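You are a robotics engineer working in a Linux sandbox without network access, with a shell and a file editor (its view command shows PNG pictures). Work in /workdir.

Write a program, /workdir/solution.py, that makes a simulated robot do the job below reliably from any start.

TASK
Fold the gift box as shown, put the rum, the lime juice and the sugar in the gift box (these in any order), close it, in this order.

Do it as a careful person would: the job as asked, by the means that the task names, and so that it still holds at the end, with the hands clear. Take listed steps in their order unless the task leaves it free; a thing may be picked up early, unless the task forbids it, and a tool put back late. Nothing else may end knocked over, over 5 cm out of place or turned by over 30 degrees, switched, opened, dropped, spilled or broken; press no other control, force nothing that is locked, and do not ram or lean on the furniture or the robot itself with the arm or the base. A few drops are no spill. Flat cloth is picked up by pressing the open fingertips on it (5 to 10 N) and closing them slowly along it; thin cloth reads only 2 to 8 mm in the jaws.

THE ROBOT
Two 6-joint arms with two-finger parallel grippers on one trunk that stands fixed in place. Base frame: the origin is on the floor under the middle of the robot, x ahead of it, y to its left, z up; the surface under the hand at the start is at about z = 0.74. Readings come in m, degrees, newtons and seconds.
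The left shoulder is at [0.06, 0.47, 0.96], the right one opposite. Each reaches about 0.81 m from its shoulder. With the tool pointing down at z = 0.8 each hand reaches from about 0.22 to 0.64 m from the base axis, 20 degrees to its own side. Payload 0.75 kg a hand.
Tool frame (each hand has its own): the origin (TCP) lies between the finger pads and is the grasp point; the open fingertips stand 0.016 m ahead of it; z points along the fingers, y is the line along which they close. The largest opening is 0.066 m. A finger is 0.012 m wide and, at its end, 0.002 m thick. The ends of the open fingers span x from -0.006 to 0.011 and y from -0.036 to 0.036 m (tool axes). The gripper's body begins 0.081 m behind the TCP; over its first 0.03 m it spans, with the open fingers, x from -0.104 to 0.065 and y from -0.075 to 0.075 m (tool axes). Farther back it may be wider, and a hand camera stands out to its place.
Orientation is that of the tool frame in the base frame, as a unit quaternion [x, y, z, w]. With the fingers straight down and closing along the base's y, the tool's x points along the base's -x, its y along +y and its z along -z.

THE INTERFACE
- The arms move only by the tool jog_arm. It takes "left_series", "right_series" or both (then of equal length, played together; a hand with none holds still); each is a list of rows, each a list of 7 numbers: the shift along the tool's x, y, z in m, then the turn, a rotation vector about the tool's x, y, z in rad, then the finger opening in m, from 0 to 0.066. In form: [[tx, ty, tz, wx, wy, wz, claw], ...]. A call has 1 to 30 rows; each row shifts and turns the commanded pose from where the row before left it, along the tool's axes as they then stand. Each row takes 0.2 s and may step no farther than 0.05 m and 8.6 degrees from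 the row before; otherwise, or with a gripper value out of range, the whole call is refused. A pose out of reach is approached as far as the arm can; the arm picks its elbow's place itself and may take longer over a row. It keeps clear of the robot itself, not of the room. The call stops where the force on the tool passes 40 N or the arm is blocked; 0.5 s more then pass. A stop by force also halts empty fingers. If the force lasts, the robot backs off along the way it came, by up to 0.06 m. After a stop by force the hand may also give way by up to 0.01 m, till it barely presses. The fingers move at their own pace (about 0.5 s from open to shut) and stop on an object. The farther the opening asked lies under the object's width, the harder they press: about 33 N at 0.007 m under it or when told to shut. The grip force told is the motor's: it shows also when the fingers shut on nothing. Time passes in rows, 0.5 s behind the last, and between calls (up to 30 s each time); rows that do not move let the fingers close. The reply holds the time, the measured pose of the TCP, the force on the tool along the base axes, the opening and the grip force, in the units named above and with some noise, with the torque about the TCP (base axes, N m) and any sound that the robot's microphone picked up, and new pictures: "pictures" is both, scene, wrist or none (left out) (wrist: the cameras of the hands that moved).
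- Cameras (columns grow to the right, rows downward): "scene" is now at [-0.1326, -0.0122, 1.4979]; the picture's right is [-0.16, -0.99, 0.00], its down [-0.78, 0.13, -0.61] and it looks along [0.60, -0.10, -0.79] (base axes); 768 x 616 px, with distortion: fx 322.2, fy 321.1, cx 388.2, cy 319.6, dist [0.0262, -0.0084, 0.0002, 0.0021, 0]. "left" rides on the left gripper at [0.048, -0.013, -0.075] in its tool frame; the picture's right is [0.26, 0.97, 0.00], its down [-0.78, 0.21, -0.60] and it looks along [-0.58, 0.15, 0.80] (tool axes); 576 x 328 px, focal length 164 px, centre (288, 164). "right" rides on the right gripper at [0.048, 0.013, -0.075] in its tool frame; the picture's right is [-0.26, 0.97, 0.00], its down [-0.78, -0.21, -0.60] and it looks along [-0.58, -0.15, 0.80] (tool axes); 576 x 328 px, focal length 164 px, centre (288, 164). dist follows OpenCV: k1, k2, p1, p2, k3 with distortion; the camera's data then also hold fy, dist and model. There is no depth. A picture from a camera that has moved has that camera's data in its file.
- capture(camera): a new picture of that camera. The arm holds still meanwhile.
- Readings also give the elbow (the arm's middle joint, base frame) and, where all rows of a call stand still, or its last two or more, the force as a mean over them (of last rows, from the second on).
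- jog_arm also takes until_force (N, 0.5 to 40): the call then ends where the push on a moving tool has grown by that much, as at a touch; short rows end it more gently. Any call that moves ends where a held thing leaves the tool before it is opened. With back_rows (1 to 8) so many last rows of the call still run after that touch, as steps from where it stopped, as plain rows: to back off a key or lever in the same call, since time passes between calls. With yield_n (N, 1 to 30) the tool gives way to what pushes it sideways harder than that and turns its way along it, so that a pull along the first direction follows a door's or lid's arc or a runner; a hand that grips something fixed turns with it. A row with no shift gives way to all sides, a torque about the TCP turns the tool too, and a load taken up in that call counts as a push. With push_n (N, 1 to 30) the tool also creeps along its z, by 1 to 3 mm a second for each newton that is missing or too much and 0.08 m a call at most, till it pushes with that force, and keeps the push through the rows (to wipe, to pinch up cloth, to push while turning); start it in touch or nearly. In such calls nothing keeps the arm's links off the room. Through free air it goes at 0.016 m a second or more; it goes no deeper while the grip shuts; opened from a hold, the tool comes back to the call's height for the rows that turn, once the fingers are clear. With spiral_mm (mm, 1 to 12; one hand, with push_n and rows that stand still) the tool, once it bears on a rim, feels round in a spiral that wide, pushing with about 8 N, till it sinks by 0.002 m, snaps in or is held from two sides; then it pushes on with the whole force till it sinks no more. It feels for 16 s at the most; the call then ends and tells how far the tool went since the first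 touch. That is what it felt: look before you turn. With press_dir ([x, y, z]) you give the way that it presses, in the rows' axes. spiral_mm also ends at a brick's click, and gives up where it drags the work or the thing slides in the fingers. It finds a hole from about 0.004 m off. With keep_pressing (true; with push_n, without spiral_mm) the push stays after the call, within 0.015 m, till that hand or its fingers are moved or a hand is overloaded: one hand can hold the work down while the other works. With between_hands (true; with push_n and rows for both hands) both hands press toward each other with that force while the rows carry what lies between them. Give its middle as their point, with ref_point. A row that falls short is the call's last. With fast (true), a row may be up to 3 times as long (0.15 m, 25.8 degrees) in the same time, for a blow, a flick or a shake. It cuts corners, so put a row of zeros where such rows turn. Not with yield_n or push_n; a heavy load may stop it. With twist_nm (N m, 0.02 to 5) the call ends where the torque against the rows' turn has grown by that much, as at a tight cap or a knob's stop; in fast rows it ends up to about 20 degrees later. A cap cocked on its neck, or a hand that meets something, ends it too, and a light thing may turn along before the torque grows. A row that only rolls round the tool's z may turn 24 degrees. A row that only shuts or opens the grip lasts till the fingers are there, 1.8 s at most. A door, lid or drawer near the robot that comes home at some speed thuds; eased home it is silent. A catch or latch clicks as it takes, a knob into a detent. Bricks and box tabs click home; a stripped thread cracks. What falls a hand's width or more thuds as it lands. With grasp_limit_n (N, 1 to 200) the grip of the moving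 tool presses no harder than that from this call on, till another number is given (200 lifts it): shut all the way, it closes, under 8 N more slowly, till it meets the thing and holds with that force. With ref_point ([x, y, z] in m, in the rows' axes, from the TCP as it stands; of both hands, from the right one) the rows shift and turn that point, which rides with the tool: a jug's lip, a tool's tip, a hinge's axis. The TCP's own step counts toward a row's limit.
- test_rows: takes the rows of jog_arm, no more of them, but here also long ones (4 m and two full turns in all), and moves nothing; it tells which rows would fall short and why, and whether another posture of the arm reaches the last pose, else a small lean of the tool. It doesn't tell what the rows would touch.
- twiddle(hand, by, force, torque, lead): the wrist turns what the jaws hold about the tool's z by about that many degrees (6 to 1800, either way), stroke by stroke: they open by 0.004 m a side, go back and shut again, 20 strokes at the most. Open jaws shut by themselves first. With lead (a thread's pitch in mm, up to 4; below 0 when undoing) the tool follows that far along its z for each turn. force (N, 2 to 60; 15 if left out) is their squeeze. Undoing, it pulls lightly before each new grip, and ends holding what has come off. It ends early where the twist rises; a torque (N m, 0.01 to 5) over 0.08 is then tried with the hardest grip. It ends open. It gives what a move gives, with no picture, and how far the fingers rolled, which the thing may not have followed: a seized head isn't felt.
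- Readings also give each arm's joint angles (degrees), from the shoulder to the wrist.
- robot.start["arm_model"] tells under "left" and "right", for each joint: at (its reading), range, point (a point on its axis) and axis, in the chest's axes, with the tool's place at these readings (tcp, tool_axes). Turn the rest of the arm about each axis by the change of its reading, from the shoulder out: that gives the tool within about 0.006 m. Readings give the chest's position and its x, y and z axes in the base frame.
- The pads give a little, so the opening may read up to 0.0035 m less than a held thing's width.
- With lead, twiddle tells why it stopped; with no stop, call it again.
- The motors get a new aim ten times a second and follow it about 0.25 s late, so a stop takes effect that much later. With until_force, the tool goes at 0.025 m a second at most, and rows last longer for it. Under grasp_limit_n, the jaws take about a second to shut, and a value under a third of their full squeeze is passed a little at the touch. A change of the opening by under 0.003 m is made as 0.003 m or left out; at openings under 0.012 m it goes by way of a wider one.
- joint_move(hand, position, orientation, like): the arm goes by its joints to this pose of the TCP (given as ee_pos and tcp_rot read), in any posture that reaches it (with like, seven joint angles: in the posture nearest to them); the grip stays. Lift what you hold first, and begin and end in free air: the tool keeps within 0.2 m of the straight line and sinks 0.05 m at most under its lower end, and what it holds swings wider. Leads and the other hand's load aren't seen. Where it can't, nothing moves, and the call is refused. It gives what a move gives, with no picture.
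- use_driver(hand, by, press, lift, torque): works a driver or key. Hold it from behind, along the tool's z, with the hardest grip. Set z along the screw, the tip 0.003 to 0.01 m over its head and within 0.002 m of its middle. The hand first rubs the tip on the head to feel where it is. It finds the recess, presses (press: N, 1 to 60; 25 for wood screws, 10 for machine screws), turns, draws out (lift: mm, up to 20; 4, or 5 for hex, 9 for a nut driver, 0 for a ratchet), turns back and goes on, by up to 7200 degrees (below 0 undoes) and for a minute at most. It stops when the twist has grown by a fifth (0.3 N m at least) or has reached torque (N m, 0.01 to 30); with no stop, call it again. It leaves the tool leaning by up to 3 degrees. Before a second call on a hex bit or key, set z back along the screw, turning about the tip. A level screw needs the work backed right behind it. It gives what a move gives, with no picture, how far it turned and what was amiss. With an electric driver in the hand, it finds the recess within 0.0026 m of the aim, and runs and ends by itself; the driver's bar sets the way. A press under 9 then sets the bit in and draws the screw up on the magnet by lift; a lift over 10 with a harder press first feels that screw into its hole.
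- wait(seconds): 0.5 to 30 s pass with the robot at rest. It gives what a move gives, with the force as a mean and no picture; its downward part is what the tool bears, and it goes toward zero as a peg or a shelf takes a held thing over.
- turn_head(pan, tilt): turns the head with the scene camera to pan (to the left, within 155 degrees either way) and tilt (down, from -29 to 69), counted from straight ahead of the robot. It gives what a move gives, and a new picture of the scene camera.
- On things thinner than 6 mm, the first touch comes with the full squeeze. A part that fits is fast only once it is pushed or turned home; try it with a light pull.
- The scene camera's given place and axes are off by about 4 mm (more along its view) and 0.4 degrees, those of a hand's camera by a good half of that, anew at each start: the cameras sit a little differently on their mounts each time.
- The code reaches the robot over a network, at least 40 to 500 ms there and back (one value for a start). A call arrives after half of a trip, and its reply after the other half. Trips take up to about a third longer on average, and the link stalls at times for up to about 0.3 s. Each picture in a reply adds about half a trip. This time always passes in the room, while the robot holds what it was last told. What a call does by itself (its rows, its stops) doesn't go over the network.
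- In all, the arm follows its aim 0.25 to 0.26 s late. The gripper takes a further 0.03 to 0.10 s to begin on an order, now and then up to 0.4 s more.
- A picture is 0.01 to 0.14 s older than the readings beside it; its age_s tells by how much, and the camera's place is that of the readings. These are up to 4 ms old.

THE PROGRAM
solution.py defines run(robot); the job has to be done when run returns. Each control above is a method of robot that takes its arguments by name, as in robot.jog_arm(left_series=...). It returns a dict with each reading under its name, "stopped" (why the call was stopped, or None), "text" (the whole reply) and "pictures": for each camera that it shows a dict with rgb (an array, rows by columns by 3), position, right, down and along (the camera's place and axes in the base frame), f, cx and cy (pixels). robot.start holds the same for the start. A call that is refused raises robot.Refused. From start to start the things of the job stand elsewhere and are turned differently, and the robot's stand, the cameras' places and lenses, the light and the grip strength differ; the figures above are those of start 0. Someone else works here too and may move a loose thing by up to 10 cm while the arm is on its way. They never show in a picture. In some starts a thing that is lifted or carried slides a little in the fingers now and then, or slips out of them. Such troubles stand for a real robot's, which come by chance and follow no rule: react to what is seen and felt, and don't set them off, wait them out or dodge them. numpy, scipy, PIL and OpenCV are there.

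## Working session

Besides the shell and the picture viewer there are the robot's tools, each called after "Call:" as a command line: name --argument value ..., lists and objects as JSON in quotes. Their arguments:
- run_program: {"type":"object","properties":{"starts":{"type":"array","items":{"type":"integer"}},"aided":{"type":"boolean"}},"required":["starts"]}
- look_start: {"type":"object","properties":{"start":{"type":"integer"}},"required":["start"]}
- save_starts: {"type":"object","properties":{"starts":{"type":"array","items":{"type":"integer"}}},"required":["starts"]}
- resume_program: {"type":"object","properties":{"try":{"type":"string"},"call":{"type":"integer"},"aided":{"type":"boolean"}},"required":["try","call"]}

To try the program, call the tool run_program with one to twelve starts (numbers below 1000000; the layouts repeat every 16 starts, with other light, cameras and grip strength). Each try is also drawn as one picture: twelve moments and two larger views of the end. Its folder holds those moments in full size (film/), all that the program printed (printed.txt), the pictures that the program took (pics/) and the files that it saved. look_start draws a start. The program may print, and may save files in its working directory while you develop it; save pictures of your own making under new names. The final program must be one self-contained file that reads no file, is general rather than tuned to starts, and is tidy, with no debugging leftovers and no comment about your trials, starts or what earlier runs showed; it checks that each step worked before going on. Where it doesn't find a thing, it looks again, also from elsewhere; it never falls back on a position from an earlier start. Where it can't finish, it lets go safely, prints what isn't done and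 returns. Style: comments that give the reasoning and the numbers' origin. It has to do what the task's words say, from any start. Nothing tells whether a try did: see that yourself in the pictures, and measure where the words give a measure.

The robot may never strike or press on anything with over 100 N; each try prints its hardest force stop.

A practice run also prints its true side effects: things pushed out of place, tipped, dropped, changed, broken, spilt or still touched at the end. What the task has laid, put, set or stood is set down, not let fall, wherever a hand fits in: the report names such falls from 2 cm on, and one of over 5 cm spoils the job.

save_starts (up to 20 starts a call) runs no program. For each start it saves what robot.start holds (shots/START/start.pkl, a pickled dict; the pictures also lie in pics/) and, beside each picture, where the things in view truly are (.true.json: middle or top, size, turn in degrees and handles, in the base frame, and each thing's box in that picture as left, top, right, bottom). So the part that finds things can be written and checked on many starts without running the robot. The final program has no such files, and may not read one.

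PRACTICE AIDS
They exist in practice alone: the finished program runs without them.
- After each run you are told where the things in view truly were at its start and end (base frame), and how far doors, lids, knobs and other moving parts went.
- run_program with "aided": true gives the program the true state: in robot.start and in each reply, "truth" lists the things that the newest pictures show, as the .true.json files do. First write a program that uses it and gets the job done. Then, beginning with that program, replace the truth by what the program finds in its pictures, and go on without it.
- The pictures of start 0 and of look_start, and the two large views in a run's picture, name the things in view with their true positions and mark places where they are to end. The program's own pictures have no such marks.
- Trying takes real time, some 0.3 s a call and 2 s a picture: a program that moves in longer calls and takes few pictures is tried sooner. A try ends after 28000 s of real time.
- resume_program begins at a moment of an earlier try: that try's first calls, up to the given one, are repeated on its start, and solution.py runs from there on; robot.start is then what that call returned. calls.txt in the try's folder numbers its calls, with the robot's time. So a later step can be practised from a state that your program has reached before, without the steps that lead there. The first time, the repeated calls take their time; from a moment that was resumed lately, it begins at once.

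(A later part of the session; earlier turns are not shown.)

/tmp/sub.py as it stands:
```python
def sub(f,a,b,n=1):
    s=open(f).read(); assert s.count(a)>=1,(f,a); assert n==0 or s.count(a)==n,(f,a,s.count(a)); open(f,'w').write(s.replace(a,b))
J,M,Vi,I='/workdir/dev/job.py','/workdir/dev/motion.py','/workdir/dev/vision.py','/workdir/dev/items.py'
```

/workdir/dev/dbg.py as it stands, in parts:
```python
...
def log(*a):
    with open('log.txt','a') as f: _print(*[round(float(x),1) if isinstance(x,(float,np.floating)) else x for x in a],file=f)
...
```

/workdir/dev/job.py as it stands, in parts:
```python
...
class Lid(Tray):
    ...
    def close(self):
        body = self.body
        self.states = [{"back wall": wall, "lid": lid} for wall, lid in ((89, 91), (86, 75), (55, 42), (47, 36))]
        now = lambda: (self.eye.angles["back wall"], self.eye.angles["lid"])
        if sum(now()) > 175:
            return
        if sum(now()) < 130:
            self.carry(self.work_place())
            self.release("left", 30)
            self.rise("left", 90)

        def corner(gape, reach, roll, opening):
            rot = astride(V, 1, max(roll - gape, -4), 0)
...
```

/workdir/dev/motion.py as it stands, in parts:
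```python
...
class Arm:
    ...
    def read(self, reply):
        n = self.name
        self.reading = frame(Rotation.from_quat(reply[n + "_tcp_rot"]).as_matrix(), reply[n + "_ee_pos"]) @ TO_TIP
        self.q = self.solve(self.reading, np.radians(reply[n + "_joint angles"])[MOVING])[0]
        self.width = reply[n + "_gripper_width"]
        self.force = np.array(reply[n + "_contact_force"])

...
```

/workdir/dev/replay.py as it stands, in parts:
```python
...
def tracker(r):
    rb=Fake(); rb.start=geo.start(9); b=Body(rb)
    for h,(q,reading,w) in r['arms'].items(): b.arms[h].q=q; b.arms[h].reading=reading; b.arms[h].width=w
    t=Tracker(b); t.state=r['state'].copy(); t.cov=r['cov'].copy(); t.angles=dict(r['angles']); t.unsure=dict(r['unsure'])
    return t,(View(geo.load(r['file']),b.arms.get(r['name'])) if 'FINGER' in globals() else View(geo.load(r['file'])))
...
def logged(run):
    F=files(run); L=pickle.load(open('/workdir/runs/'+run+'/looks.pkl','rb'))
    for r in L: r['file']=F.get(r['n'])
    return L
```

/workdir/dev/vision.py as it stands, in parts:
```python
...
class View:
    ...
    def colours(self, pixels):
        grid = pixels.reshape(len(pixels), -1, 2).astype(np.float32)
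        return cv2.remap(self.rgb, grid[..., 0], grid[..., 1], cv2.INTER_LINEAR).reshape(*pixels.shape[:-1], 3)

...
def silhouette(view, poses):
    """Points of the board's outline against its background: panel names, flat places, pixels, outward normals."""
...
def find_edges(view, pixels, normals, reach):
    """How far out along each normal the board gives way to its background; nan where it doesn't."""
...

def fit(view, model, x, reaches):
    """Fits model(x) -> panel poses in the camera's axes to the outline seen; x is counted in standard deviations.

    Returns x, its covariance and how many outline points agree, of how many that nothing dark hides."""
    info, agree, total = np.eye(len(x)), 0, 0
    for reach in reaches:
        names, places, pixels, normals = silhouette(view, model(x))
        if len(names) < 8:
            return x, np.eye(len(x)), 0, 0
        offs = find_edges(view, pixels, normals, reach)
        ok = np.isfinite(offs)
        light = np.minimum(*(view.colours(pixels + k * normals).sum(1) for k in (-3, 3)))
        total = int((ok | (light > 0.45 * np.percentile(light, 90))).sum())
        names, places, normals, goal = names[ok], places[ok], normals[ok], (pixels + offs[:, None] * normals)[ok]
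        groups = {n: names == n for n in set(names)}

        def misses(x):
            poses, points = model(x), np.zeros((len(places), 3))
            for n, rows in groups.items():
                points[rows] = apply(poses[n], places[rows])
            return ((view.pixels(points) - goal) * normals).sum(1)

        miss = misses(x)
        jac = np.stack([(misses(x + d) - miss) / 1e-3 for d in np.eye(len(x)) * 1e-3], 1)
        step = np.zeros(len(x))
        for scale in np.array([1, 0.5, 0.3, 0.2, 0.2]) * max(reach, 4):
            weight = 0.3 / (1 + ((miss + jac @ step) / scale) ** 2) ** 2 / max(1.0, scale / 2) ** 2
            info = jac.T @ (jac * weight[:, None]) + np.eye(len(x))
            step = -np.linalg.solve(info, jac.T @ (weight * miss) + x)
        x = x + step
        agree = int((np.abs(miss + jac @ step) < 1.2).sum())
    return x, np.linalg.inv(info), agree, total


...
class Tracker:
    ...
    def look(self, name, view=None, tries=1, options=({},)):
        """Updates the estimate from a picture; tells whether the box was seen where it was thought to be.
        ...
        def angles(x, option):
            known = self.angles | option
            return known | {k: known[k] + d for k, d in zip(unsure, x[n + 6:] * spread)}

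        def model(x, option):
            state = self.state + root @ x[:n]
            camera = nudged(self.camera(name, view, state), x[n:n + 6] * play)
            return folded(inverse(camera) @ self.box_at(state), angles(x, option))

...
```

```bash
cd /workdir; cp dev/vision.py dev/vision_v097.py; python3 - <<'E'
exec(open('/tmp/sub.py').read())
sub(Vi,'''def fit(view, model, x, reaches):''','''def agreement(view, poses):
    """How many points of the outline lie on an edge in the picture, of how many that no dark arm hides."""
    _, _, pixels, normals = silhouette(view, poses)
    if len(pixels) < 8:
        return 0, 0
    offs = find_edges(view, pixels, normals, 3)
    light = np.minimum(*(view.colours(pixels + k * normals).sum(1) for k in (-3, 3)))
    return int((np.abs(offs) < 1.2).sum()), int((np.isfinite(offs) | (light > 0.45 * np.percentile(light, 90))).sum())


def fit(view, model, x, reaches):''')
sub(Vi,'''    Returns x, its covariance and how many outline points agree, of how many that nothing dark hides."""
    info, agree, total = np.eye(len(x)), 0, 0
''','''    Returns x, its covariance and the agreement reached."""
''')
sub(Vi,'''        light = np.minimum(*(view.colours(pixels + k * normals).sum(1) for k in (-3, 3)))
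        total = int((ok | (light > 0.45 * np.percentile(light, 90))).sum())
''','')
sub(Vi,'''        agree = int((np.abs(miss + jac @ step) < 1.2).sum())
    return x, np.linalg.inv(info), agree, total''','''    return x, np.linalg.inv(info), *agreement(view, model(x))''')
sub(J,'((89, 91), (86, 75)','((88, 93), (86, 75)'); sub(J,'sum(now()) > 175','sum(now()) > 171',2)
E
cat > /tmp/reg.py <<'E'
import sys; run=sys.argv[1]; sys.argv=sys.argv[:1]
exec(open('/workdir/dev/replay.py').read())
import re
old={int(m[1]):(int(m[2]),int(m[3]),m[4]) for m in re.finditer(r'look #(\d+) \w+ (\d+) (\d+) \S+ (\w+)',open('/workdir/runs/%s/log.txt'%run).read())}
d=[]
for r in logged(run):
    if not r['file']: continue
    if r['options'][0].get('lid')==91: r['options'][0].update({'back wall':88,'lid':93})
    t,view=tracker(r); ok=t.look(r['name'],view,r['tries'],r['options']); o=old[r['n']]; d.append((t.last[1]-o[0])/max(o[0],1))
    if str(ok)!=o[2] or abs(d[-1])>0.12 or r['options'][0].get('lid')==93: _print(run,r['n'],o,t.last,'%.0f %.0f'%(t.angles['back wall'],t.angles['lid']))
_print(run,len(d),'%.3f'%np.mean(d))
E
for s in 35 36 38 42 44 48; do OMP_NUM_THREADS=1 python3 /tmp/reg.py 097_start$s > /tmp/reg$s.txt 2>&1 & done; wait; cat /tmp/reg??.txt | cut -c1-120
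sed -n '/== 3/,/== 4/p' runs/097_start36/log.txt | cut -c1-130 | grep -vE "inner|outer|set |slid" | head -48
```

```text
097_start35 683 (321, 344, 'True') ('scene', 260, 287, 0.6, True) 86 94
097_start35 62 -0.004
097_start36 1131 (253, 285, 'True') ('scene', 272, 343, 0.4, True) 86 91
097_start36 1141 (250, 285, 'True') ('scene', 266, 301, 0.4, True) 86 93
097_start36 1183 (256, 291, 'True') ('scene', 257, 292, 2.4, True) 86 93
097_start36 93 0.003
097_start38 721 (299, 338, 'True') ('scene', 235, 286, 0.4, True) 85 94
097_start38 63 -0.005
097_start42 621 (53, 76, 'True') ('left', 46, 76, 1.5, True) 40 35
097_start42 646 (30, 54, 'True') ('right', 29, 54, 1.4, False) 38 33
097_start42 683 (265, 284, 'True') ('scene', 308, 334, 0.6, True) 87 91
097_start42 693 (264, 284, 'True') ('scene', 288, 309, 0.4, True) 87 92
097_start42 63 0.004
097_start44 726 (322, 347, 'True') ('scene', 257, 285, 0.5, True) 87 93
097_start44 63 -0.004
097_start48 671 (311, 348, 'True') ('scene', 274, 343, 1.6, True) 88 86
097_start48 62 -0.004
== 3 fold the near side
      look #87 scene 287 348 0.3 True err [-1.9 -2.1] -0.1 |  | est/true 
      look #103 scene 337 350 1.5 True err [-0.1 -3.2] -0.4 | box(391 84 742 y4 t0) | est/true 
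      look #111 left 51 51 0.7 True err [-2.6 -4.7] -0.7 | box(392 84 741 y4 t0) | est/true 
      REACH 116 left hand out of reach, approached as far as the arm can row 1 (row 1: the arm would meet the robot's body; short 
      shut [-110.8   95.3    6.4] [-110.8   95.3    6.4] 0.0
      width left 0.0
      rolled [-110.8   95.3    6.4] [-110.8   95.3    6.4] [ 1.9 -2.7 -2. ] 0.0
      width left 0.0
   after pinch -1 9 5 #127 t210 box(391 84 741 y4 t0)
      look #131 left 48 52 0.3 True err [-1.6 -5.2] -0.6 |  | est/true 
      REACH 136 left hand out of reach, approached as far as the arm can row 1 (row 1: the arm would meet the robot's body; short 
      shut [-107.5   89.8    2.4] [-107.5   89.8    2.4] 0.0
      width left 0.0
      rolled [-107.5   89.8    2.4] [-107.5   89.8    2.4] [ 3.6 -3.9 -1.5] 0.0
      width left 0.0
   after pinch -1 11 6 #146 t236 
      look #150 left 51 52 0.3 True err [-1.9 -5.6] -0.6 |  | est/true 
      REACH 155 left hand out of reach, approached as far as the arm can row 1 (row 1: the arm would meet the robot's body; short 
      shut [-101.8   84.2    9. ] [-101.8   84.2    9. ] 0.0
      width left 0.0
      rolled [-101.8   84.2    9. ] [-101.8   84.2    9. ] [ 1.2 -3.1 -1.4] 0.0
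      width left 0.0
   after pinch -1 8 7 #164 t261 
      look #168 left 49 52 0.3 True err [-2.3 -5.5] -0.7 |  | est/true 
      REACH 175 left hand out of reach, approached as far as the arm can row 1 (row 1: the arm would meet the robot's body; short 
      shut [-107.6   87.6    4.8] [-107.6   87.6    4.8] 0.0
      width left 0.0
      rolled [-107.6   87.6    4.8] [-107.6   87.6    4.8] [ 3.6 -4.9 -1.8] 0.0
      width left 0.0
   after pinch -1 12 5 #184 t288 box(391 83 741 y4 t0)
      look #188 left 48 51 0.3 True err [-2.3 -4.5] -0.7 |  | est/true 
      REACH 195 left hand out of reach, approached as far as the arm can row 1 (row 1: the arm would meet the robot's body; short 
      shut [-100.    82.7    4.8] [-100.    82.7    4.8] 0.0
      width left 0.0
      rolled [-100.    82.7    4.8] [-100.    82.7    4.8] [-2.1  2.6 -0.2] 0.0
      width left 0.0
   after pinch -1 9 8 #204 t314 
!! fold the near side: the side doesn't come up
   FAILED #205 t314 
   FAILED left #206 t314 
   FAILED right #207 t314 
      look #218 scene 337 349 1.2 True err [-0.6 -2.9] -0.5 | box(389 80 742 y4 t0) | est/true 
      look #219 scene 338 349 0.3 True err [-0.5 -2.9] -0.5 |  | est/true 
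      look #227 left 79 82 0.9 True err [-2.4 -4.7] -0.6 | box(390 81 741 y4 t0) | est/true 
      REACH 228 left hand out of reach, approached as far as the arm can row 11 (row 11: the arm would meet the robot's body; shor
      swept #232 t368 box(389 81 741 y4 t0)
        lag -11.5 [-29.5  68.4   0.9] [-7.   7.3  2.6]
```

```bash
cd /workdir; ls dev; wc dev/*.py; cat dev/mk.sh; cat dev/motion.py
```

```text
an1.py
an2.py
an3.py
an4.py
an5.py
an6.py
base0.py
bench.py
dbg.py
dry.py
exp.py
exp_old.py
geo.py
it0.py
it1.py
it2.py
items.py
job.py
job_old.py
job_v058.py
job_v075.py
job_v078.py
job_v089.py
job_v092.py
job_v094.py
kin0.py
mk.sh
motion.py
motion_old.py
off.py
pick.py
pr.sh
replay.py
run.py
sheet.py
vision.py
vision_v090.py
vision_v097.py
     9     16    422 dev/an1.py
    30    109   1640 dev/an2.py
    23     60   1431 dev/an3.py
    19     61   1404 dev/an4.py
    25     89   1779 dev/an5.py
    20     68   1287 dev/an6.py
    30     99   1667 dev/base0.py
    13     53    732 dev/bench.py
   110    510   6768 dev/dbg.py
    77    298   4665 dev/dry.py
    67    527   4173 dev/exp.py
   120    335   6860 dev/exp_old.py
    33    103   1662 dev/geo.py
    22     59   1306 dev/it0.py
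    17     64    990 dev/it1.py
     9     53    648 dev/it2.py
   115    821   6417 dev/items.py
   893   5710  47341 dev/job.py
   105    623   5032 dev/job_old.py
   325   2079  16610 dev/job_v058.py
   470   2882  23953 dev/job_v075.py
   759   4683  39033 dev/job_v078.py
   817   5144  42690 dev/job_v089.py
   832   5326  44029 dev/job_v092.py
   877   5519  46096 dev/job_v094.py
    21     47   1085 dev/kin0.py
   283   1388  12236 dev/motion.py
   200    925   8133 dev/motion_old.py
     9     32    468 dev/off.py
    17     85   1115 dev/pick.py
    33    121   1883 dev/replay.py
     3     12    180 dev/run.py
    19     80   1152 dev/sheet.py
   343   2355  17775 dev/vision.py
   323   2180  16331 dev/vision_v090.py
   337   2334  17592 dev/vision_v097.py
  7405  44850 386585 total
# usage: mk.sh until [checkpoint rundir-prefix ...]
cd /workdir; cat dev/motion.py dev/vision.py dev/items.py dev/job.py dev/dbg.py dev/run.py > solution.py
python3 - "$@" <<'PY'
import sys,glob,base64,zlib,pickle,ast
blob=[]
for r in sys.argv[3:]:
  for f in sorted(glob.glob('/workdir/runs/%s/ck_%s.pkl'%(r,sys.argv[2]))):
    raw=open(f,'rb').read(); blob.append(base64.b64encode(zlib.compress(raw)).decode()); print(f.split('/')[3],'call',pickle.loads(raw)['n'])
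open('/workdir/solution.py','a').write('\nUNTIL=%s\nBLOB=%r\n'%(sys.argv[1],blob)); ast.parse(open('/workdir/solution.py').read())
PY
python3 -c "import runpy; runpy.run_path(\"/workdir/solution.py\")" && python3 -m pyflakes solution.py 2>/dev/null | grep -i undefined
import re
from functools import partial
from itertools import product

import numpy as np
import cv2
from scipy.spatial.transform import Rotation

HANDS = ("left", "right")
TABLE = 0.74
TIP = 0.016
OPEN = 0.066


def turn(vec):
    """Rotation matrix of a rotation vector."""
    return cv2.Rodrigues(np.asarray(vec, float))[0]


def turn_between(a, b):
    """Rotation vector (outer axes) that takes orientation a to orientation b."""
    return Rotation.from_matrix(b @ a.T).as_rotvec()


def unit(v):
    v = np.asarray(v, float)
    return v / np.linalg.norm(v)


def frame(rot=np.eye(3), pos=(0, 0, 0)):
    m = np.eye(4)
    m[:3, :3], m[:3, 3] = rot, pos
    return m


def inverse(m):
    return frame(m[:3, :3].T, -m[:3, :3].T @ m[:3, 3])


def apply(m, points):
    return np.asarray(points, float) @ m[:3, :3].T + m[:3, 3]


def blend(a, b, s):
    return frame(turn(s * turn_between(a[:3, :3], b[:3, :3])) @ a[:3, :3], a[:3, 3] + s * (b[:3, 3] - a[:3, 3]))


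def gap(a, b):
    return np.linalg.norm(a[:3, 3] - b[:3, 3]), np.degrees(np.linalg.norm(turn_between(a[:3, :3], b[:3, :3])))


TO_TIP = frame(pos=(0, 0, TIP))
MOVING = [0, 1, 3, 4, 5, 6]
MAX_ROLL, SPARE_ROLL = np.radians([170, 22])
STIFFNESS = np.array([155.0, 155, 155, 80, 80, 80])


class Stop(Exception):
    """A step can't go on as planned."""


class Arm:
    """Kinematics of one arm; all poses are those of the point between the fingertips."""

    def __init__(self, name, start):
        self.name = name
        model, chest = start["arm_model"][name], np.array(start["chest position"])
        self.axes = np.array([unit(model["axis"][j]) for j in MOVING])
        self.points = np.array(model["point"])[MOVING] + chest
        self.q0 = np.radians(model["at"])[MOVING]
        self.limits = np.radians(model["range"])[MOVING]
        self.limits[5] += [-SPARE_ROLL, SPARE_ROLL]
        u, _, vt = np.linalg.svd(np.array(model["tool_axes"]).T)
        self.home = frame(u @ vt, np.array(model["tcp"]) + chest) @ TO_TIP
        self.error = np.zeros(6)
        self.friction = np.radians([[0, -0.4, 0, 0, -0.2, 0], [0.2, 1.15, 0.58, 0.25, 0.35, 0.25]]).T.copy()
        self.doubt = np.tile(np.diag(np.radians([0.5, 0.15]) ** 2), (6, 1, 1))
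        self.read(start)
        self.resync()
        self.opening = float(np.clip(self.width, 0, OPEN))

    def read(self, reply):
        n = self.name
        self.reading = frame(Rotation.from_quat(reply[n + "_tcp_rot"]).as_matrix(), reply[n + "_ee_pos"]) @ TO_TIP
        self.q = self.solve(self.reading, np.radians(reply[n + "_joint angles"])[MOVING])[0]
        self.width = reply[n + "_gripper_width"]
        self.force = np.array(reply[n + "_contact_force"])

    def resync(self):
        """The robot now commands the pose that it measures."""
        self.command, self.goal = self.reading.copy(), self.q.copy()
        self.slack, self.load, self.travel = np.zeros((3, 6))
        self.push = np.zeros(3)

    @property
    def pose(self):
        return self.forward(self.q + self.error)[0]

    @property
    def aim(self):
        return self.forward(self.goal + self.error)[0]

    def forward(self, q):
        rot, pos, axes, points = np.eye(3), np.zeros(3), [], []
        for axis, point, angle in zip(self.axes, self.points, q - self.q0):
            axes.append(rot @ axis)
            points.append(rot @ point + pos)
            step = turn(axis * angle)
            pos = pos + rot @ (point - step @ point)
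            rot = rot @ step
        pose, axes, points = frame(rot, pos) @ self.home, np.array(axes), np.array(points)
        return pose, np.vstack([np.cross(axes, pose[:3, 3] - points).T, axes.T]), points

    def solve(self, pose, q, rounds=40):
        for _ in range(rounds):
            now, jac, _ = self.forward(q)
            miss = np.r_[pose[:3, 3] - now[:3, 3], cv2.Rodrigues(pose[:3, :3] @ now[:3, :3].T)[0].ravel()]
            if np.abs(miss).max() < 2e-5:
                break
            step = np.linalg.solve(jac.T @ jac + 1e-5 * np.eye(6), jac.T @ miss)
            q = np.clip(q + step * min(1, 0.3 / np.abs(step).max()), *self.limits.T)
        return q, np.abs(miss).max()

    def posture(self, pose):
        """True joint angles for a pose, with the elbow up and the wrist bent down; None if out of reach."""
        for roll in (0, 2, -2):
            q, miss = self.solve(pose, np.array([0.7, 0.5, 1.7, 0, 0.9, roll]))
            if miss < 1e-3 and q[4] > 0 and abs(q[3]) < 2.3:
                return q
        return None

    def follow(self, poses, q):
        """True joint angles along these poses, going on from q."""
        path = []
        for pose in poses:
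            q, miss = self.solve(pose, q)
            if miss > 2e-3:
                raise Stop(f"the {self.name} hand can't reach {pose[:3, 3].round(3)}")
            path.append(q)
        return path

    def lead(self, path, forces):
        """Commands that make the joints follow this path and the tips push with these forces."""
        commands = []
        for q, force in zip(path, forces):
            q = np.r_[q[:5], np.clip(q[5], -MAX_ROLL, MAX_ROLL)]
            step, load = q - self.error - self.goal, self.forward(q)[1][:3].T @ force / STIFFNESS
            self.slack = np.clip(self.slack + 12 * step + 3 * (load - self.load), -self.friction[:, 1], self.friction[:, 1])
            self.travel = np.where(step * self.travel >= 0, self.travel, 0) + step
            self.goal, self.load, self.push = q - self.error, load, force
            commands.append(self.forward(self.goal + self.friction[:, 0] + self.slack + load)[0])
        return commands

    def learn(self, moved):
        """After a move through free air, what each joint lags is its friction plus its unbalanced weight."""
        lag = self.solve(self.command, self.q)[0] - self.q
        for j in range(6):
            self.doubt[j] += np.diag(np.radians([0.3, 0.03]) ** 2) * min(1.0, moved / 0.15)
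            if abs(self.travel[j]) < np.radians(1.0) or (j in (3, 5) and abs(self.q[4]) < 0.25):
                continue
            seen = np.array([1.0, np.sign(self.travel[j])])
            gain = self.doubt[j] @ seen / (seen @ self.doubt[j] @ seen + np.radians(0.13) ** 2)
            self.friction[j] += gain * (lag[j] - seen @ self.friction[j])
            self.doubt[j] -= np.outer(gain, seen @ self.doubt[j])
        self.friction[:, 1] = np.maximum(self.friction[:, 1], np.radians(0.05))

    def rows(self, commands, gradually=False):
        rows, last = [], self.command @ inverse(TO_TIP)
        first = np.clip(self.width, 0, OPEN) if gradually else self.opening
        for command, opening in zip(commands, np.linspace(first, self.opening, len(commands) + 1)[1:]):
            now = command @ inverse(TO_TIP)
            step = inverse(last) @ now
            rows.append([*map(float, step[:3, 3]), *map(float, Rotation.from_matrix(step[:3, :3]).as_rotvec()), float(opening)])
            last = now
        return rows


def sample(start, waypoints, step, step_deg=6.0):
    poses = []
    for end in waypoints:
        dist, angle = gap(start, end)
        n = max(1, int(np.ceil(max(dist / step, angle / step_deg) - 1e-6)))
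        poses += [blend(start, end, (i + 1) / n) for i in range(n)]
        start = end
    return poses


class Body:
    def __init__(self, robot):
        self.robot = robot
        self.arms = {h: Arm(h, robot.start) for h in HANDS}
        self.clicks, self.carrying, self.last = 0, None, "left"

    def take(self, reply):
        self.clicks += str(reply.get("heard", "")).count("click")
        for arm in self.arms.values():
            arm.read(reply)
        if reply["stopped"]:
            for arm in self.arms.values():
                arm.resync()
            raise Stop(reply["stopped"])

    def play(self, hand, commands, gradually=False, **options):
        arm, other = self.arms[hand], self.arms[HANDS[hand == "left"]]
        state, pinning, self.last = (arm.goal, arm.slack, arm.load, arm.push), other.push, hand
        while commands:
            commands = sample(arm.command, commands, 0.04, 8.0)
            rows, arm.command = arm.rows(commands[:30], gradually), commands[:30][-1]
            try:
                self.take(self.robot.jog_arm(**{hand + "_series": rows}, **options))
                commands = commands[30:]
            except Stop as stop:
                # Board that springs out from between the fingers ends a call as a dropped thing does.
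                if self.carrying or "left the tool" not in str(stop):
                    raise
                row = re.search(r"row (\d+)", str(stop))
                commands = commands[min(int(row[1]) if row else 1, len(commands) - 1):] if len(commands) > 1 else []
                if pinning.any():
                    self.press(other.name, pinning, 2)
                arm.goal, arm.slack, arm.load, arm.push = state

    def move(self, hand, waypoints, step=0.02, opening=None, push=None, **options):
        """Along straight lines; push is a force (base axes) or a function of the pose that gives one."""
        arm = self.arms[hand]
        poses = sample(arm.aim, waypoints, step)
        moved = gap(arm.aim, poses[-1])[0]
        if opening is not None:
            arm.opening = float(opening)
        forces = [np.zeros(3) if push is None else push(p) if callable(push) else np.array(push, float) for p in poses]
        self.play(hand, arm.lead(arm.follow(poses, arm.goal + arm.error), forces), **options)
        if push is None:
            arm.learn(moved)

    def trace(self, hand, poses, forces, **options):
        """One row a pose, each with the force (base axes) that the tips are to exert there."""
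        arm = self.arms[hand]
        self.play(hand, arm.lead(arm.follow(poses, arm.goal + arm.error), forces), **options)

    def together(self, **paths):
        """Both hands at once; each path is that hand's poses (30 at most) and the forces to exert there."""
        series, self.last = {}, "left"
        for hand, (poses, forces) in paths.items():
            arm = self.arms[hand]
            commands = arm.lead(arm.follow(poses, arm.goal + arm.error), forces)
            series[hand + "_series"], arm.command = arm.rows(commands), commands[-1]
        self.take(self.robot.jog_arm(**series))

    def swing(self, hand, pose, opening=None):
        """Through free air by the joints, which can't run into the wrist's singular pose or a joint's end."""
        arm = self.arms[hand]
        start, end = arm.goal + arm.error, arm.posture(pose)
        if end is None:
            raise Stop(f"the {hand} hand can't reach {pose[:3, 3].round(3)}")
        moved = gap(arm.aim, pose)[0]
        n = int(max(moved / 0.025, np.abs(end - start).max() / 0.1)) + 2
        if opening is not None:
            arm.opening = float(opening)
        ease = np.sin(np.linspace(0, np.pi / 2, n + 1)[1:])
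        self.play(hand, arm.lead([start + s * (end - start) for s in ease], np.zeros((n, 3))))
        arm.learn(moved)

    def anchor(self, hand):
        """Rows are relative, and one that falls short shifts all later ones; a joint move names the pose outright."""
        arm, like = self.arms[hand], np.zeros(7)
        pose, before, like[MOVING] = arm.command @ inverse(TO_TIP), arm.q, np.degrees(arm.q)
        try:
            self.take(self.robot.joint_move(hand=hand, position=pose[:3, 3].tolist(), like=like.tolist(),
                                            orientation=Rotation.from_matrix(pose[:3, :3]).as_quat().tolist()))
        except self.robot.Refused:
            return
        arm.friction[:, 0] -= arm.q - before

    def press(self, hand, force, rows=4, **options):
        """Lean on what the tips touch with this force (base axes), without dragging it."""
        arm = self.arms[hand]
        arm.goal, arm.load = arm.q.copy(), np.zeros(6)
        goal = arm.lead([arm.q + arm.error], [np.array(force, float)])[0]
        self.play(hand, [blend(arm.command, goal, (i + 1) / rows) for i in range(rows)], **options)

    def grip(self, hand, opening, rows=3, **options):
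        arm = self.arms[hand]
        arm.opening = float(opening)
        self.play(hand, [arm.command] * rows, **options)
```

```bash
cd /workdir; cat dev/vision.py
```

```text
BOARD = 0.003


def mirrored(outline):
    return outline + [(-u, v) for u, v in reversed(outline)]


def blank_panels():
    """name: (parent, point of the crease, axis about which it folds up, outline), in mm."""
    panels = {
        "floor": (None, (0, 0), (1, 0), mirrored([(91.5, -96.7), (91.5, 96.7)])),
        "front wall": ("floor", (0, 96.7), (1, 0), mirrored([(91.5, 96.7), (91.5, 149.6)])),
        "wall top": ("front wall", (0, 149.6), (1, 0), mirrored([(89.5, 149.6), (89.3, 156.4)])),
        "inner wall": ("wall top", (0, 156.4), (1, 0), mirrored([(89.3, 156.4), (87, 208.4)])),
        "back wall": ("floor", (0, -96.7), (-1, 0), mirrored([(91.5, -149.6), (91.5, -96.7)])),
        "lid": ("back wall", (0, -149.6), (-1, 0), mirrored([(87.2, -332.6), (87.2, -149.6)])),
        "flap": ("lid", (0, -332.6), (-1, 0), mirrored([(71.5, -376.6), (85.5, -332.6)])),
    }
    side = [(91.5, -93.1), (144.7, -93.1), (144.7, 93.1), (91.5, 93.1)]
    ear = [(93, 93.1), (143.5, 93.1), (143.5, 135), (135, 151.5), (93, 151.5)]
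    wing = [(87.2, -330), (132.4, -312), (132.4, -207), (122, -186), (107, -167), (87.2, -154)]
    tab = [(32, 208.4), (65, 208.4), (62, 211.5), (35, 211.5)]
    for name, s in (("far", 1), ("near", -1)):
        panels[name + " side"] = ("floor", (s * 91.5, 0), (0, -s), [(s * u, v) for u, v in side])
        panels[name + " front ear"] = (name + " side", (0, 93.1), (1, 0), [(s * u, v) for u, v in ear])
        panels[name + " back ear"] = (name + " side", (0, -93.1), (-1, 0), [(s * u, -v) for u, v in ear])
        panels[name + " tab"] = ("inner wall", (0, 208.4), (1, 0), [(s * u, v) for u, v in tab])
        panels[name + " wing"] = ("lid", (s * 87.2, 0), (0, -s), [(s * u, v) for u, v in wing])
    return panels


class Panel:
    """A convex piece of board, in the coordinates of the flat blank."""

    def __init__(self, parent, crease, axis, outline):
        self.parent = parent
        self.crease = np.array([crease[0] / 1000, crease[1] / 1000, BOARD / 2])
        self.axis = np.array([*axis, 0.0])
        corners = np.c_[np.array(outline) / 1000, np.zeros(len(outline))]
        self.corners = np.vstack([corners, corners + [0, 0, BOARD]])
        normals, offsets, rim = [[0, 0, 1], [0, 0, -1]], [BOARD, 0], []
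        for a, b in zip(corners, np.roll(corners, -1, 0)):
            out = unit(np.cross(b - a, [0, 0, 1]))
            out *= np.sign(out @ (a - corners.mean(0)))
            normals.append(out)
            offsets.append(out @ a)
            n = max(1, round(np.linalg.norm(b - a) / 0.005))
            for s in (np.arange(n) + 0.5) / n:
                rim += [[a + s * (b - a) + [0, 0, z], unit(b - a), out, [0, 0, up]] for z, up in ((0, -1), (BOARD, 1))]
        self.normals, self.offsets = np.array(normals, float), np.array(offsets)
        self.rim = np.array(rim, float)

    def hit(self, origin, rays):
        """Distance along each ray to the panel; inf where it misses."""
        rate = rays @ self.normals.T
        at = (self.offsets - self.normals @ origin) / np.where(np.abs(rate) < 1e-9, 1e-9, rate)
        enter, leave = np.where(rate < 0, at, 0).max(1), np.where(rate >= 0, at, np.inf).min(1)
        return np.where(enter < leave, enter, np.inf)


PANELS = {name: Panel(*spec) for name, spec in blank_panels().items()}


def folded(pose, angles):
    """Pose of each panel, for the floor's pose and the creases' angles (degrees)."""
    poses = {"floor": pose}
    for name, panel in PANELS.items():
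        if panel.parent:
            rot = turn(panel.axis * np.radians(angles.get(name, 0.0)))
            poses[name] = poses[panel.parent] @ frame(rot, panel.crease - rot @ panel.crease)
    return poses


FINGER = np.array([(x, y, z) for xs, ys, z in (((-6, 11), (0, 2), 0), ((-14, 20), (0, 32), -52), ((-22, 22), (-4, 30), -97))
                   for x in xs for y in ys]) / 1000


class View:
    """A picture with its camera."""

    def __init__(self, picture, arm=None):
        u, _, vt = np.linalg.svd(np.array([picture["right"], picture["down"], picture["along"]], float).T)
        self.pose = frame(u @ vt, picture["position"])
        self.focal = np.array([picture["f"], picture.get("fy") or picture["f"]], float)
        self.centre = np.array([picture["cx"], picture["cy"]], float) - 0.5
        self.dist = np.array(picture["dist"] if picture.get("dist") is not None else np.zeros(5), float)
        self.rgb = cv2.GaussianBlur(np.asarray(picture["rgb"], np.float32), (0, 0), 0.7)
        self.size = np.array(self.rgb.shape[1::-1])
        self.clear = np.ones(self.rgb.shape[:2], np.uint8)
        for side in (1, -1) if arm else ():
            corners = apply(inverse(self.pose) @ arm.reading, (FINGER + [0, arm.width / 2, 0]) * [1, side, 1])
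            corners = corners[:, :2] / corners[:, 2:].clip(0.003) * self.focal + self.centre
            cv2.fillConvexPoly(self.clear, cv2.convexHull(corners.astype(np.int32)), 0)

    def pixels(self, points):
        """Pixels of points given in the camera's axes."""
        x, y = points[..., 0] / points[..., 2], points[..., 1] / points[..., 2]
        k1, k2, p1, p2, k3 = self.dist
        r2 = np.minimum(x * x + y * y, 3.0)
        grow = 1 + r2 * (k1 + r2 * (k2 + r2 * k3))
        bent = [x * grow + 2 * p1 * x * y + p2 * (r2 + 2 * x * x), y * grow + p1 * (r2 + 2 * y * y) + 2 * p2 * x * y]
        return np.stack(bent, -1) * self.focal + self.centre

    def rays(self, pixels):
        rays = np.c_[(pixels - self.centre) / self.focal, np.ones(len(pixels))]
        for _ in range(5 if self.dist.any() else 0):
            rays[:, :2] += (pixels - self.pixels(rays)) / self.focal
        return rays

    def colours(self, pixels):
        grid = pixels.reshape(len(pixels), -1, 2).astype(np.float32)
        return cv2.remap(self.rgb, grid[..., 0], grid[..., 1], cv2.INTER_LINEAR).reshape(*pixels.shape[:-1], 3)

    def inside(self, pixels, margin=1):
        """Whether these pixels are in the picture and not hidden by the hand's own fingers."""
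        cells = np.clip(np.nan_to_num(pixels), 0, self.size - 1).astype(int)
        return ((pixels >= margin) & (pixels <= self.size - 1 - margin)).all(-1) & (self.clear[cells[..., 1], cells[..., 0]] > 0)


def depth(poses, rays):
    """Distance to the board along rays from the origin, for panel poses in the camera's axes."""
    return np.min([PANELS[n].hit(inverse(m)[:3, 3], rays @ m[:3, :3]) for n, m in poses.items()], 0)


def silhouette(view, poses):
    """Points of the board's outline against its background: panel names, flat places, pixels, outward normals."""
    names, places, pixels, normals = [], [], [], []
    for name, m in poses.items():
        rim = PANELS[name].rim
        point, along, out, up = apply(m, rim[:, 0]), *(rim[:, i] @ m[:3, :3].T for i in (1, 2, 3))
        # An edge is a contour where just one of its two faces looks at the camera.
        keep = ((point * out).sum(1) * (point * up).sum(1) < 0) & (point[:, 2] > 0.03)
        point, away = point[keep], np.cross(point, along)[keep]
        away *= np.sign((away * (out + up)[keep]).sum(1))[:, None]
        names += [name] * len(point)
        places.append(rim[keep, 0])
        pixels.append(view.pixels(point))
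        normals.append(away[:, :2] / np.linalg.norm(away[:, :2], axis=1, keepdims=True))
    names, places, pixels, normals = np.array(names), np.vstack(places), np.vstack(pixels), np.vstack(normals)
    keep = view.inside(pixels, 4)
    for off in (1.0, 4.0):
        keep[keep] = np.isinf(depth(poses, view.rays(pixels[keep] + off * normals[keep])))
    return names[keep], places[keep], pixels[keep], normals[keep]


def find_edges(view, pixels, normals, reach):
    """How far out along each normal the board gives way to its background; nan where it doesn't."""
    offs = np.arange(-reach - 6, reach + 7.0)
    path = pixels[:, None] + offs[None, :, None] * normals[:, None]
    rgb, seen = view.colours(path), view.inside(path)
    at = lambda values, shift: values[:, 6 + shift:len(offs) - 6 + shift]
    before, after = (at(rgb, -4) + at(rgb, -3)) / 2, (at(rgb, 3) + at(rgb, 4)) / 2
    seen = at(seen, -4) & at(seen, 4) & (after.sum(2) > 0.4 * before.sum(2))
    step = np.roll(rgb, 1, 1) - np.roll(rgb, -1, 1)
    brown = seen & (tint_of(before) > 0.06) & (tint_of(before) - tint_of(after) > 0.025) & ((before - after) @ [1, 0, -1] > 12)
    rows, found = np.arange(len(pixels)), np.full(len(pixels), np.nan)
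    tests = [(brown, step @ [1, 0, -1], 3)]
    if reach <= 6:
        # Board in bright light is bleached, and the floor is as brown as the board: there any sharp step counts.
        board = seen & ((tint_of(before) > 0.06) | (before.max(2) > 245)) & (np.linalg.norm(before - after, axis=2) > 12)
        tests.insert(0, (board, np.linalg.norm(step, axis=2), 8))
    for good, slope, least in tests:
        best = (good * at(slope, 0) / (1 + (offs[6:-6] / reach) ** 2)).argmax(1)
        around = slope[rows[:, None], best[:, None] + np.arange(4, 9)].clip(0) ** 2
        place = offs[best + 6] + around @ np.arange(-2, 3) / (around.sum(1) + 1e-6)
        found = np.where(good[rows, best] & (slope[rows, best + 6] > least), place, found)
    return found


def agreement(view, poses):
    """How many points of the outline lie on an edge in the picture, of how many that no dark arm hides."""
    _, _, pixels, normals = silhouette(view, poses)
    if len(pixels) < 8:
        return 0, 0
    offs = find_edges(view, pixels, normals, 3)
    light = np.minimum(*(view.colours(pixels + k * normals).sum(1) for k in (-3, 3)))
    return int((np.abs(offs) < 1.2).sum()), int((np.isfinite(offs) | (light > 0.45 * np.percentile(light, 90))).sum())


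def fit(view, model, x, reaches):
    """Fits model(x) -> panel poses in the camera's axes to the outline seen; x is counted in standard deviations.

    Returns x, its covariance and the agreement reached."""
    for reach in reaches:
        names, places, pixels, normals = silhouette(view, model(x))
        if len(names) < 8:
            return x, np.eye(len(x)), 0, 0
        offs = find_edges(view, pixels, normals, reach)
        ok = np.isfinite(offs)
        names, places, normals, goal = names[ok], places[ok], normals[ok], (pixels + offs[:, None] * normals)[ok]
        groups = {n: names == n for n in set(names)}

        def misses(x):
            poses, points = model(x), np.zeros((len(places), 3))
            for n, rows in groups.items():
                points[rows] = apply(poses[n], places[rows])
            return ((view.pixels(points) - goal) * normals).sum(1)

        miss = misses(x)
        jac = np.stack([(misses(x + d) - miss) / 1e-3 for d in np.eye(len(x)) * 1e-3], 1)
        step = np.zeros(len(x))
        for scale in np.array([1, 0.5, 0.3, 0.2, 0.2]) * max(reach, 4):
            weight = 0.3 / (1 + ((miss + jac @ step) / scale) ** 2) ** 2 / max(1.0, scale / 2) ** 2
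            info = jac.T @ (jac * weight[:, None]) + np.eye(len(x))
            step = -np.linalg.solve(info, jac.T @ (weight * miss) + x)
        x = x + step
    return x, np.linalg.inv(info), *agreement(view, model(x))


def nudged(pose, x):
    """The pose shifted by x[:3] and turned about its own origin by x[3:6], in outer axes."""
    return frame(turn(x[3:6]) @ pose[:3, :3], pose[:3, 3] + x[:3])


JOINTS = {"left": slice(0, 6), "right": slice(12, 18)}
MOUNT = {"left": slice(6, 12), "right": slice(18, 24), "scene": slice(24, 30)}
BOX = slice(30, 34)


class Tracker:
    """Kalman filter over the joints' zero errors, the cameras' mounts and the box's place (x, y, z, yaw)."""

    def __init__(self, body):
        self.body = body
        hand = [np.radians(2.0)] * 6 + [0.002] * 3 + [np.radians(0.25)] * 3
        self.cov = np.diag(np.array(hand * 2 + [0.004] * 3 + [np.radians(0.4)] * 3 + [0.01, 0.01, 0.001, 0.05]) ** 2)
        self.state = np.zeros(34)
        self.state[BOX] = [0.4, 0, TABLE, 0]
        self.angles, self.unsure = dict.fromkeys(PANELS, 0.0), {}

    @staticmethod
    def box_at(state):
        return frame(turn([0, 0, state[BOX][3]]), state[BOX][:3])

    @property
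    def box(self):
        return self.box_at(self.state)

    def place(self, pose):
        self.state[BOX] = [*pose[:2, 3], self.state[BOX][2], np.arctan2(pose[1, 0], pose[0, 0])]

    def loosen(self, shift=0.004, yaw=0.02):
        self.cov[BOX, BOX] += np.diag([shift, shift, 0, yaw]) ** 2

    def camera(self, name, view, state):
        if name == "scene":
            return view.pose @ nudged(np.eye(4), state[MOUNT[name]])
        arm = self.body.arms[name]
        return arm.forward(arm.q + state[JOINTS[name]])[0] @ nudged(inverse(arm.reading) @ view.pose, state[MOUNT[name]])

    def capture(self, name):
        return View(self.body.robot.capture(camera=name)["pictures"][name], self.body.arms.get(name))

    def expect(self, spread, angles):
        """Takes these creases to stand at these angles, give or take spread (degrees)."""
        self.angles.update(angles)
        self.unsure.update(dict.fromkeys(angles, spread))

    def look(self, name, view=None, tries=1, options=({},)):
        """Updates the estimate from a picture; tells whether the box was seen where it was thought to be.

        options are other states of the creases that may hold; the one that explains the outline best is kept."""
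        view = view or self.capture(name)
        unsure = {k: spread for k, spread in self.unsure.items() if spread} | {k: 8.0 for option in options for k in option}
        root, n, spread = np.linalg.cholesky(self.cov), len(self.state), np.array(list(unsure.values()))
        # Play in the joints makes each picture's camera pose a little its own.
        play = np.array([0.0007] * 3 + [0.003] * 3) * (0.2 if name == "scene" else 1)

        def angles(x, option):
            known = self.angles | option
            return known | {k: known[k] + d for k, d in zip(unsure, x[n + 6:] * spread)}

        def model(x, option):
            state = self.state + root @ x[:n]
            camera = nudged(self.camera(name, view, state), x[n:n + 6] * play)
            return folded(inverse(camera) @ self.box_at(state), angles(x, option))

        fits = []
        for i in range(tries + 1):
            guess = np.r_[np.random.default_rng(i).normal(size=n) * (i > 1), np.zeros(6 + len(unsure))]
            reaches = [10, 6, 3, 3] if i == 0 else [30, 30, 20, 12, 6, 3, 3]
            fits += [(*fit(view, lambda x: model(x, option), guess, reaches), option) for option in options]
            x, cov, agree, total, option = max(fits, key=lambda f: f[2] - 0.5 * (f[3] - f[2]) - 0.5 * f[0] @ f[0])
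            if agree > 0.75 * total:
                break
        good = agree >= 30 and agree > 0.42 * total
        note(self, (name, agree, total, round(float(np.linalg.norm(x)), 1), good), (view, model(x, option)))
        if good:
            self.angles = angles(x, option)
            self.unsure |= dict(zip(unsure, np.maximum(spread * np.sqrt(np.diag(cov))[n + 6:], 2.0)))
            self.state, self.cov = self.state + root @ x[:n], root @ cov[:n, :n] @ root.T
            for hand, arm in self.body.arms.items():
                arm.error = self.state[JOINTS[hand]].copy()
        return good

    def search(self, yaws, options=({},)):
        """Finds the box anywhere on the table in a scene picture, trying these turns (degrees)."""
        view = self.capture("scene")
        camera = self.camera("scene", view, self.state)
        rgb = plan_view(view, camera, TABLE)
        tint = tint_of(rgb) - np.median(tint_of(rgb[OPEN_TABLE]))
        brown = np.clip((tint - 0.04) / 0.025, -1, 1) * (rgb.sum(2) > 0.6 * np.median(rgb[OPEN_TABLE].sum(1)))
        brown = np.where((brown > 0) & (rgb[..., 1] > rgb[..., 0]), 0, brown).astype(np.float32)
        best, half = (-np.inf,), 110
        for yaw, option in product(yaws, options):
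            pose, mask = frame(turn([0, 0, np.radians(yaw)]), self.box[:3, 3]), np.zeros((2 * half + 1,) * 2, np.uint8)
            for name, m in folded(pose, self.angles | option).items():
                rays = apply(m, PANELS[name].corners) - camera[:3, 3]
                shade = camera[:2, 3] + rays[:, :2] * (TABLE - camera[2, 3]) / rays[:, 2:] - pose[:2, 3]
                cv2.fillConvexPoly(mask, cv2.convexHull(np.round(shade[:, ::-1] / CELL + half).astype(np.int32)), 1)
            score = cv2.filter2D(brown, -1, 2.0 * mask - cv2.dilate(mask, np.ones((13, 13))), borderType=cv2.BORDER_CONSTANT)
            cell = np.unravel_index(score.argmax(), score.shape)
            if score[cell] > best[0]:
                best = score[cell], frame(pose[:3, :3], [*GRID[cell], TABLE])
        self.place(best[1])
        self.loosen(0.01, 0.05)
        return self.look("scene", view, 4, options)


CELL = 0.004
GRID = np.stack(np.meshgrid(np.arange(0.1, 0.86, CELL), np.arange(-0.68, 0.68, CELL), indexing="ij"), -1)
OPEN_TABLE = (np.abs(GRID[..., 0] - 0.43) < 0.12) & (np.abs(np.abs(GRID[..., 1]) - 0.45) < 0.15)


def plan_view(view, camera, height):
    """The picture as seen from straight above, for what lies at this height."""
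    return view.colours(view.pixels(apply(inverse(camera), np.dstack([GRID, np.full(GRID.shape[:2], height)]))))


def tint_of(rgb):
    return (rgb[..., 0] - rgb[..., 2]) / (rgb.sum(-1) + 1)


def table_edge(view, camera):
    """x from which on the table is seen to be there."""
    rgb = plan_view(view, camera, TABLE)
    usual = np.median(rgb[OPEN_TABLE], 0)
    light = rgb.sum(2) / usual.sum()
    bare = (np.abs(tint_of(rgb) - tint_of(usual)) < 0.035) & (light > 0.7) & (light < 1.4)
    share = bare[:, OPEN_TABLE.any(0)].mean(1)
    return GRID[np.flatnonzero((share < 0.35) & (GRID[:, 0, 0] < 0.34))[-1] + 1, 0, 0]
```

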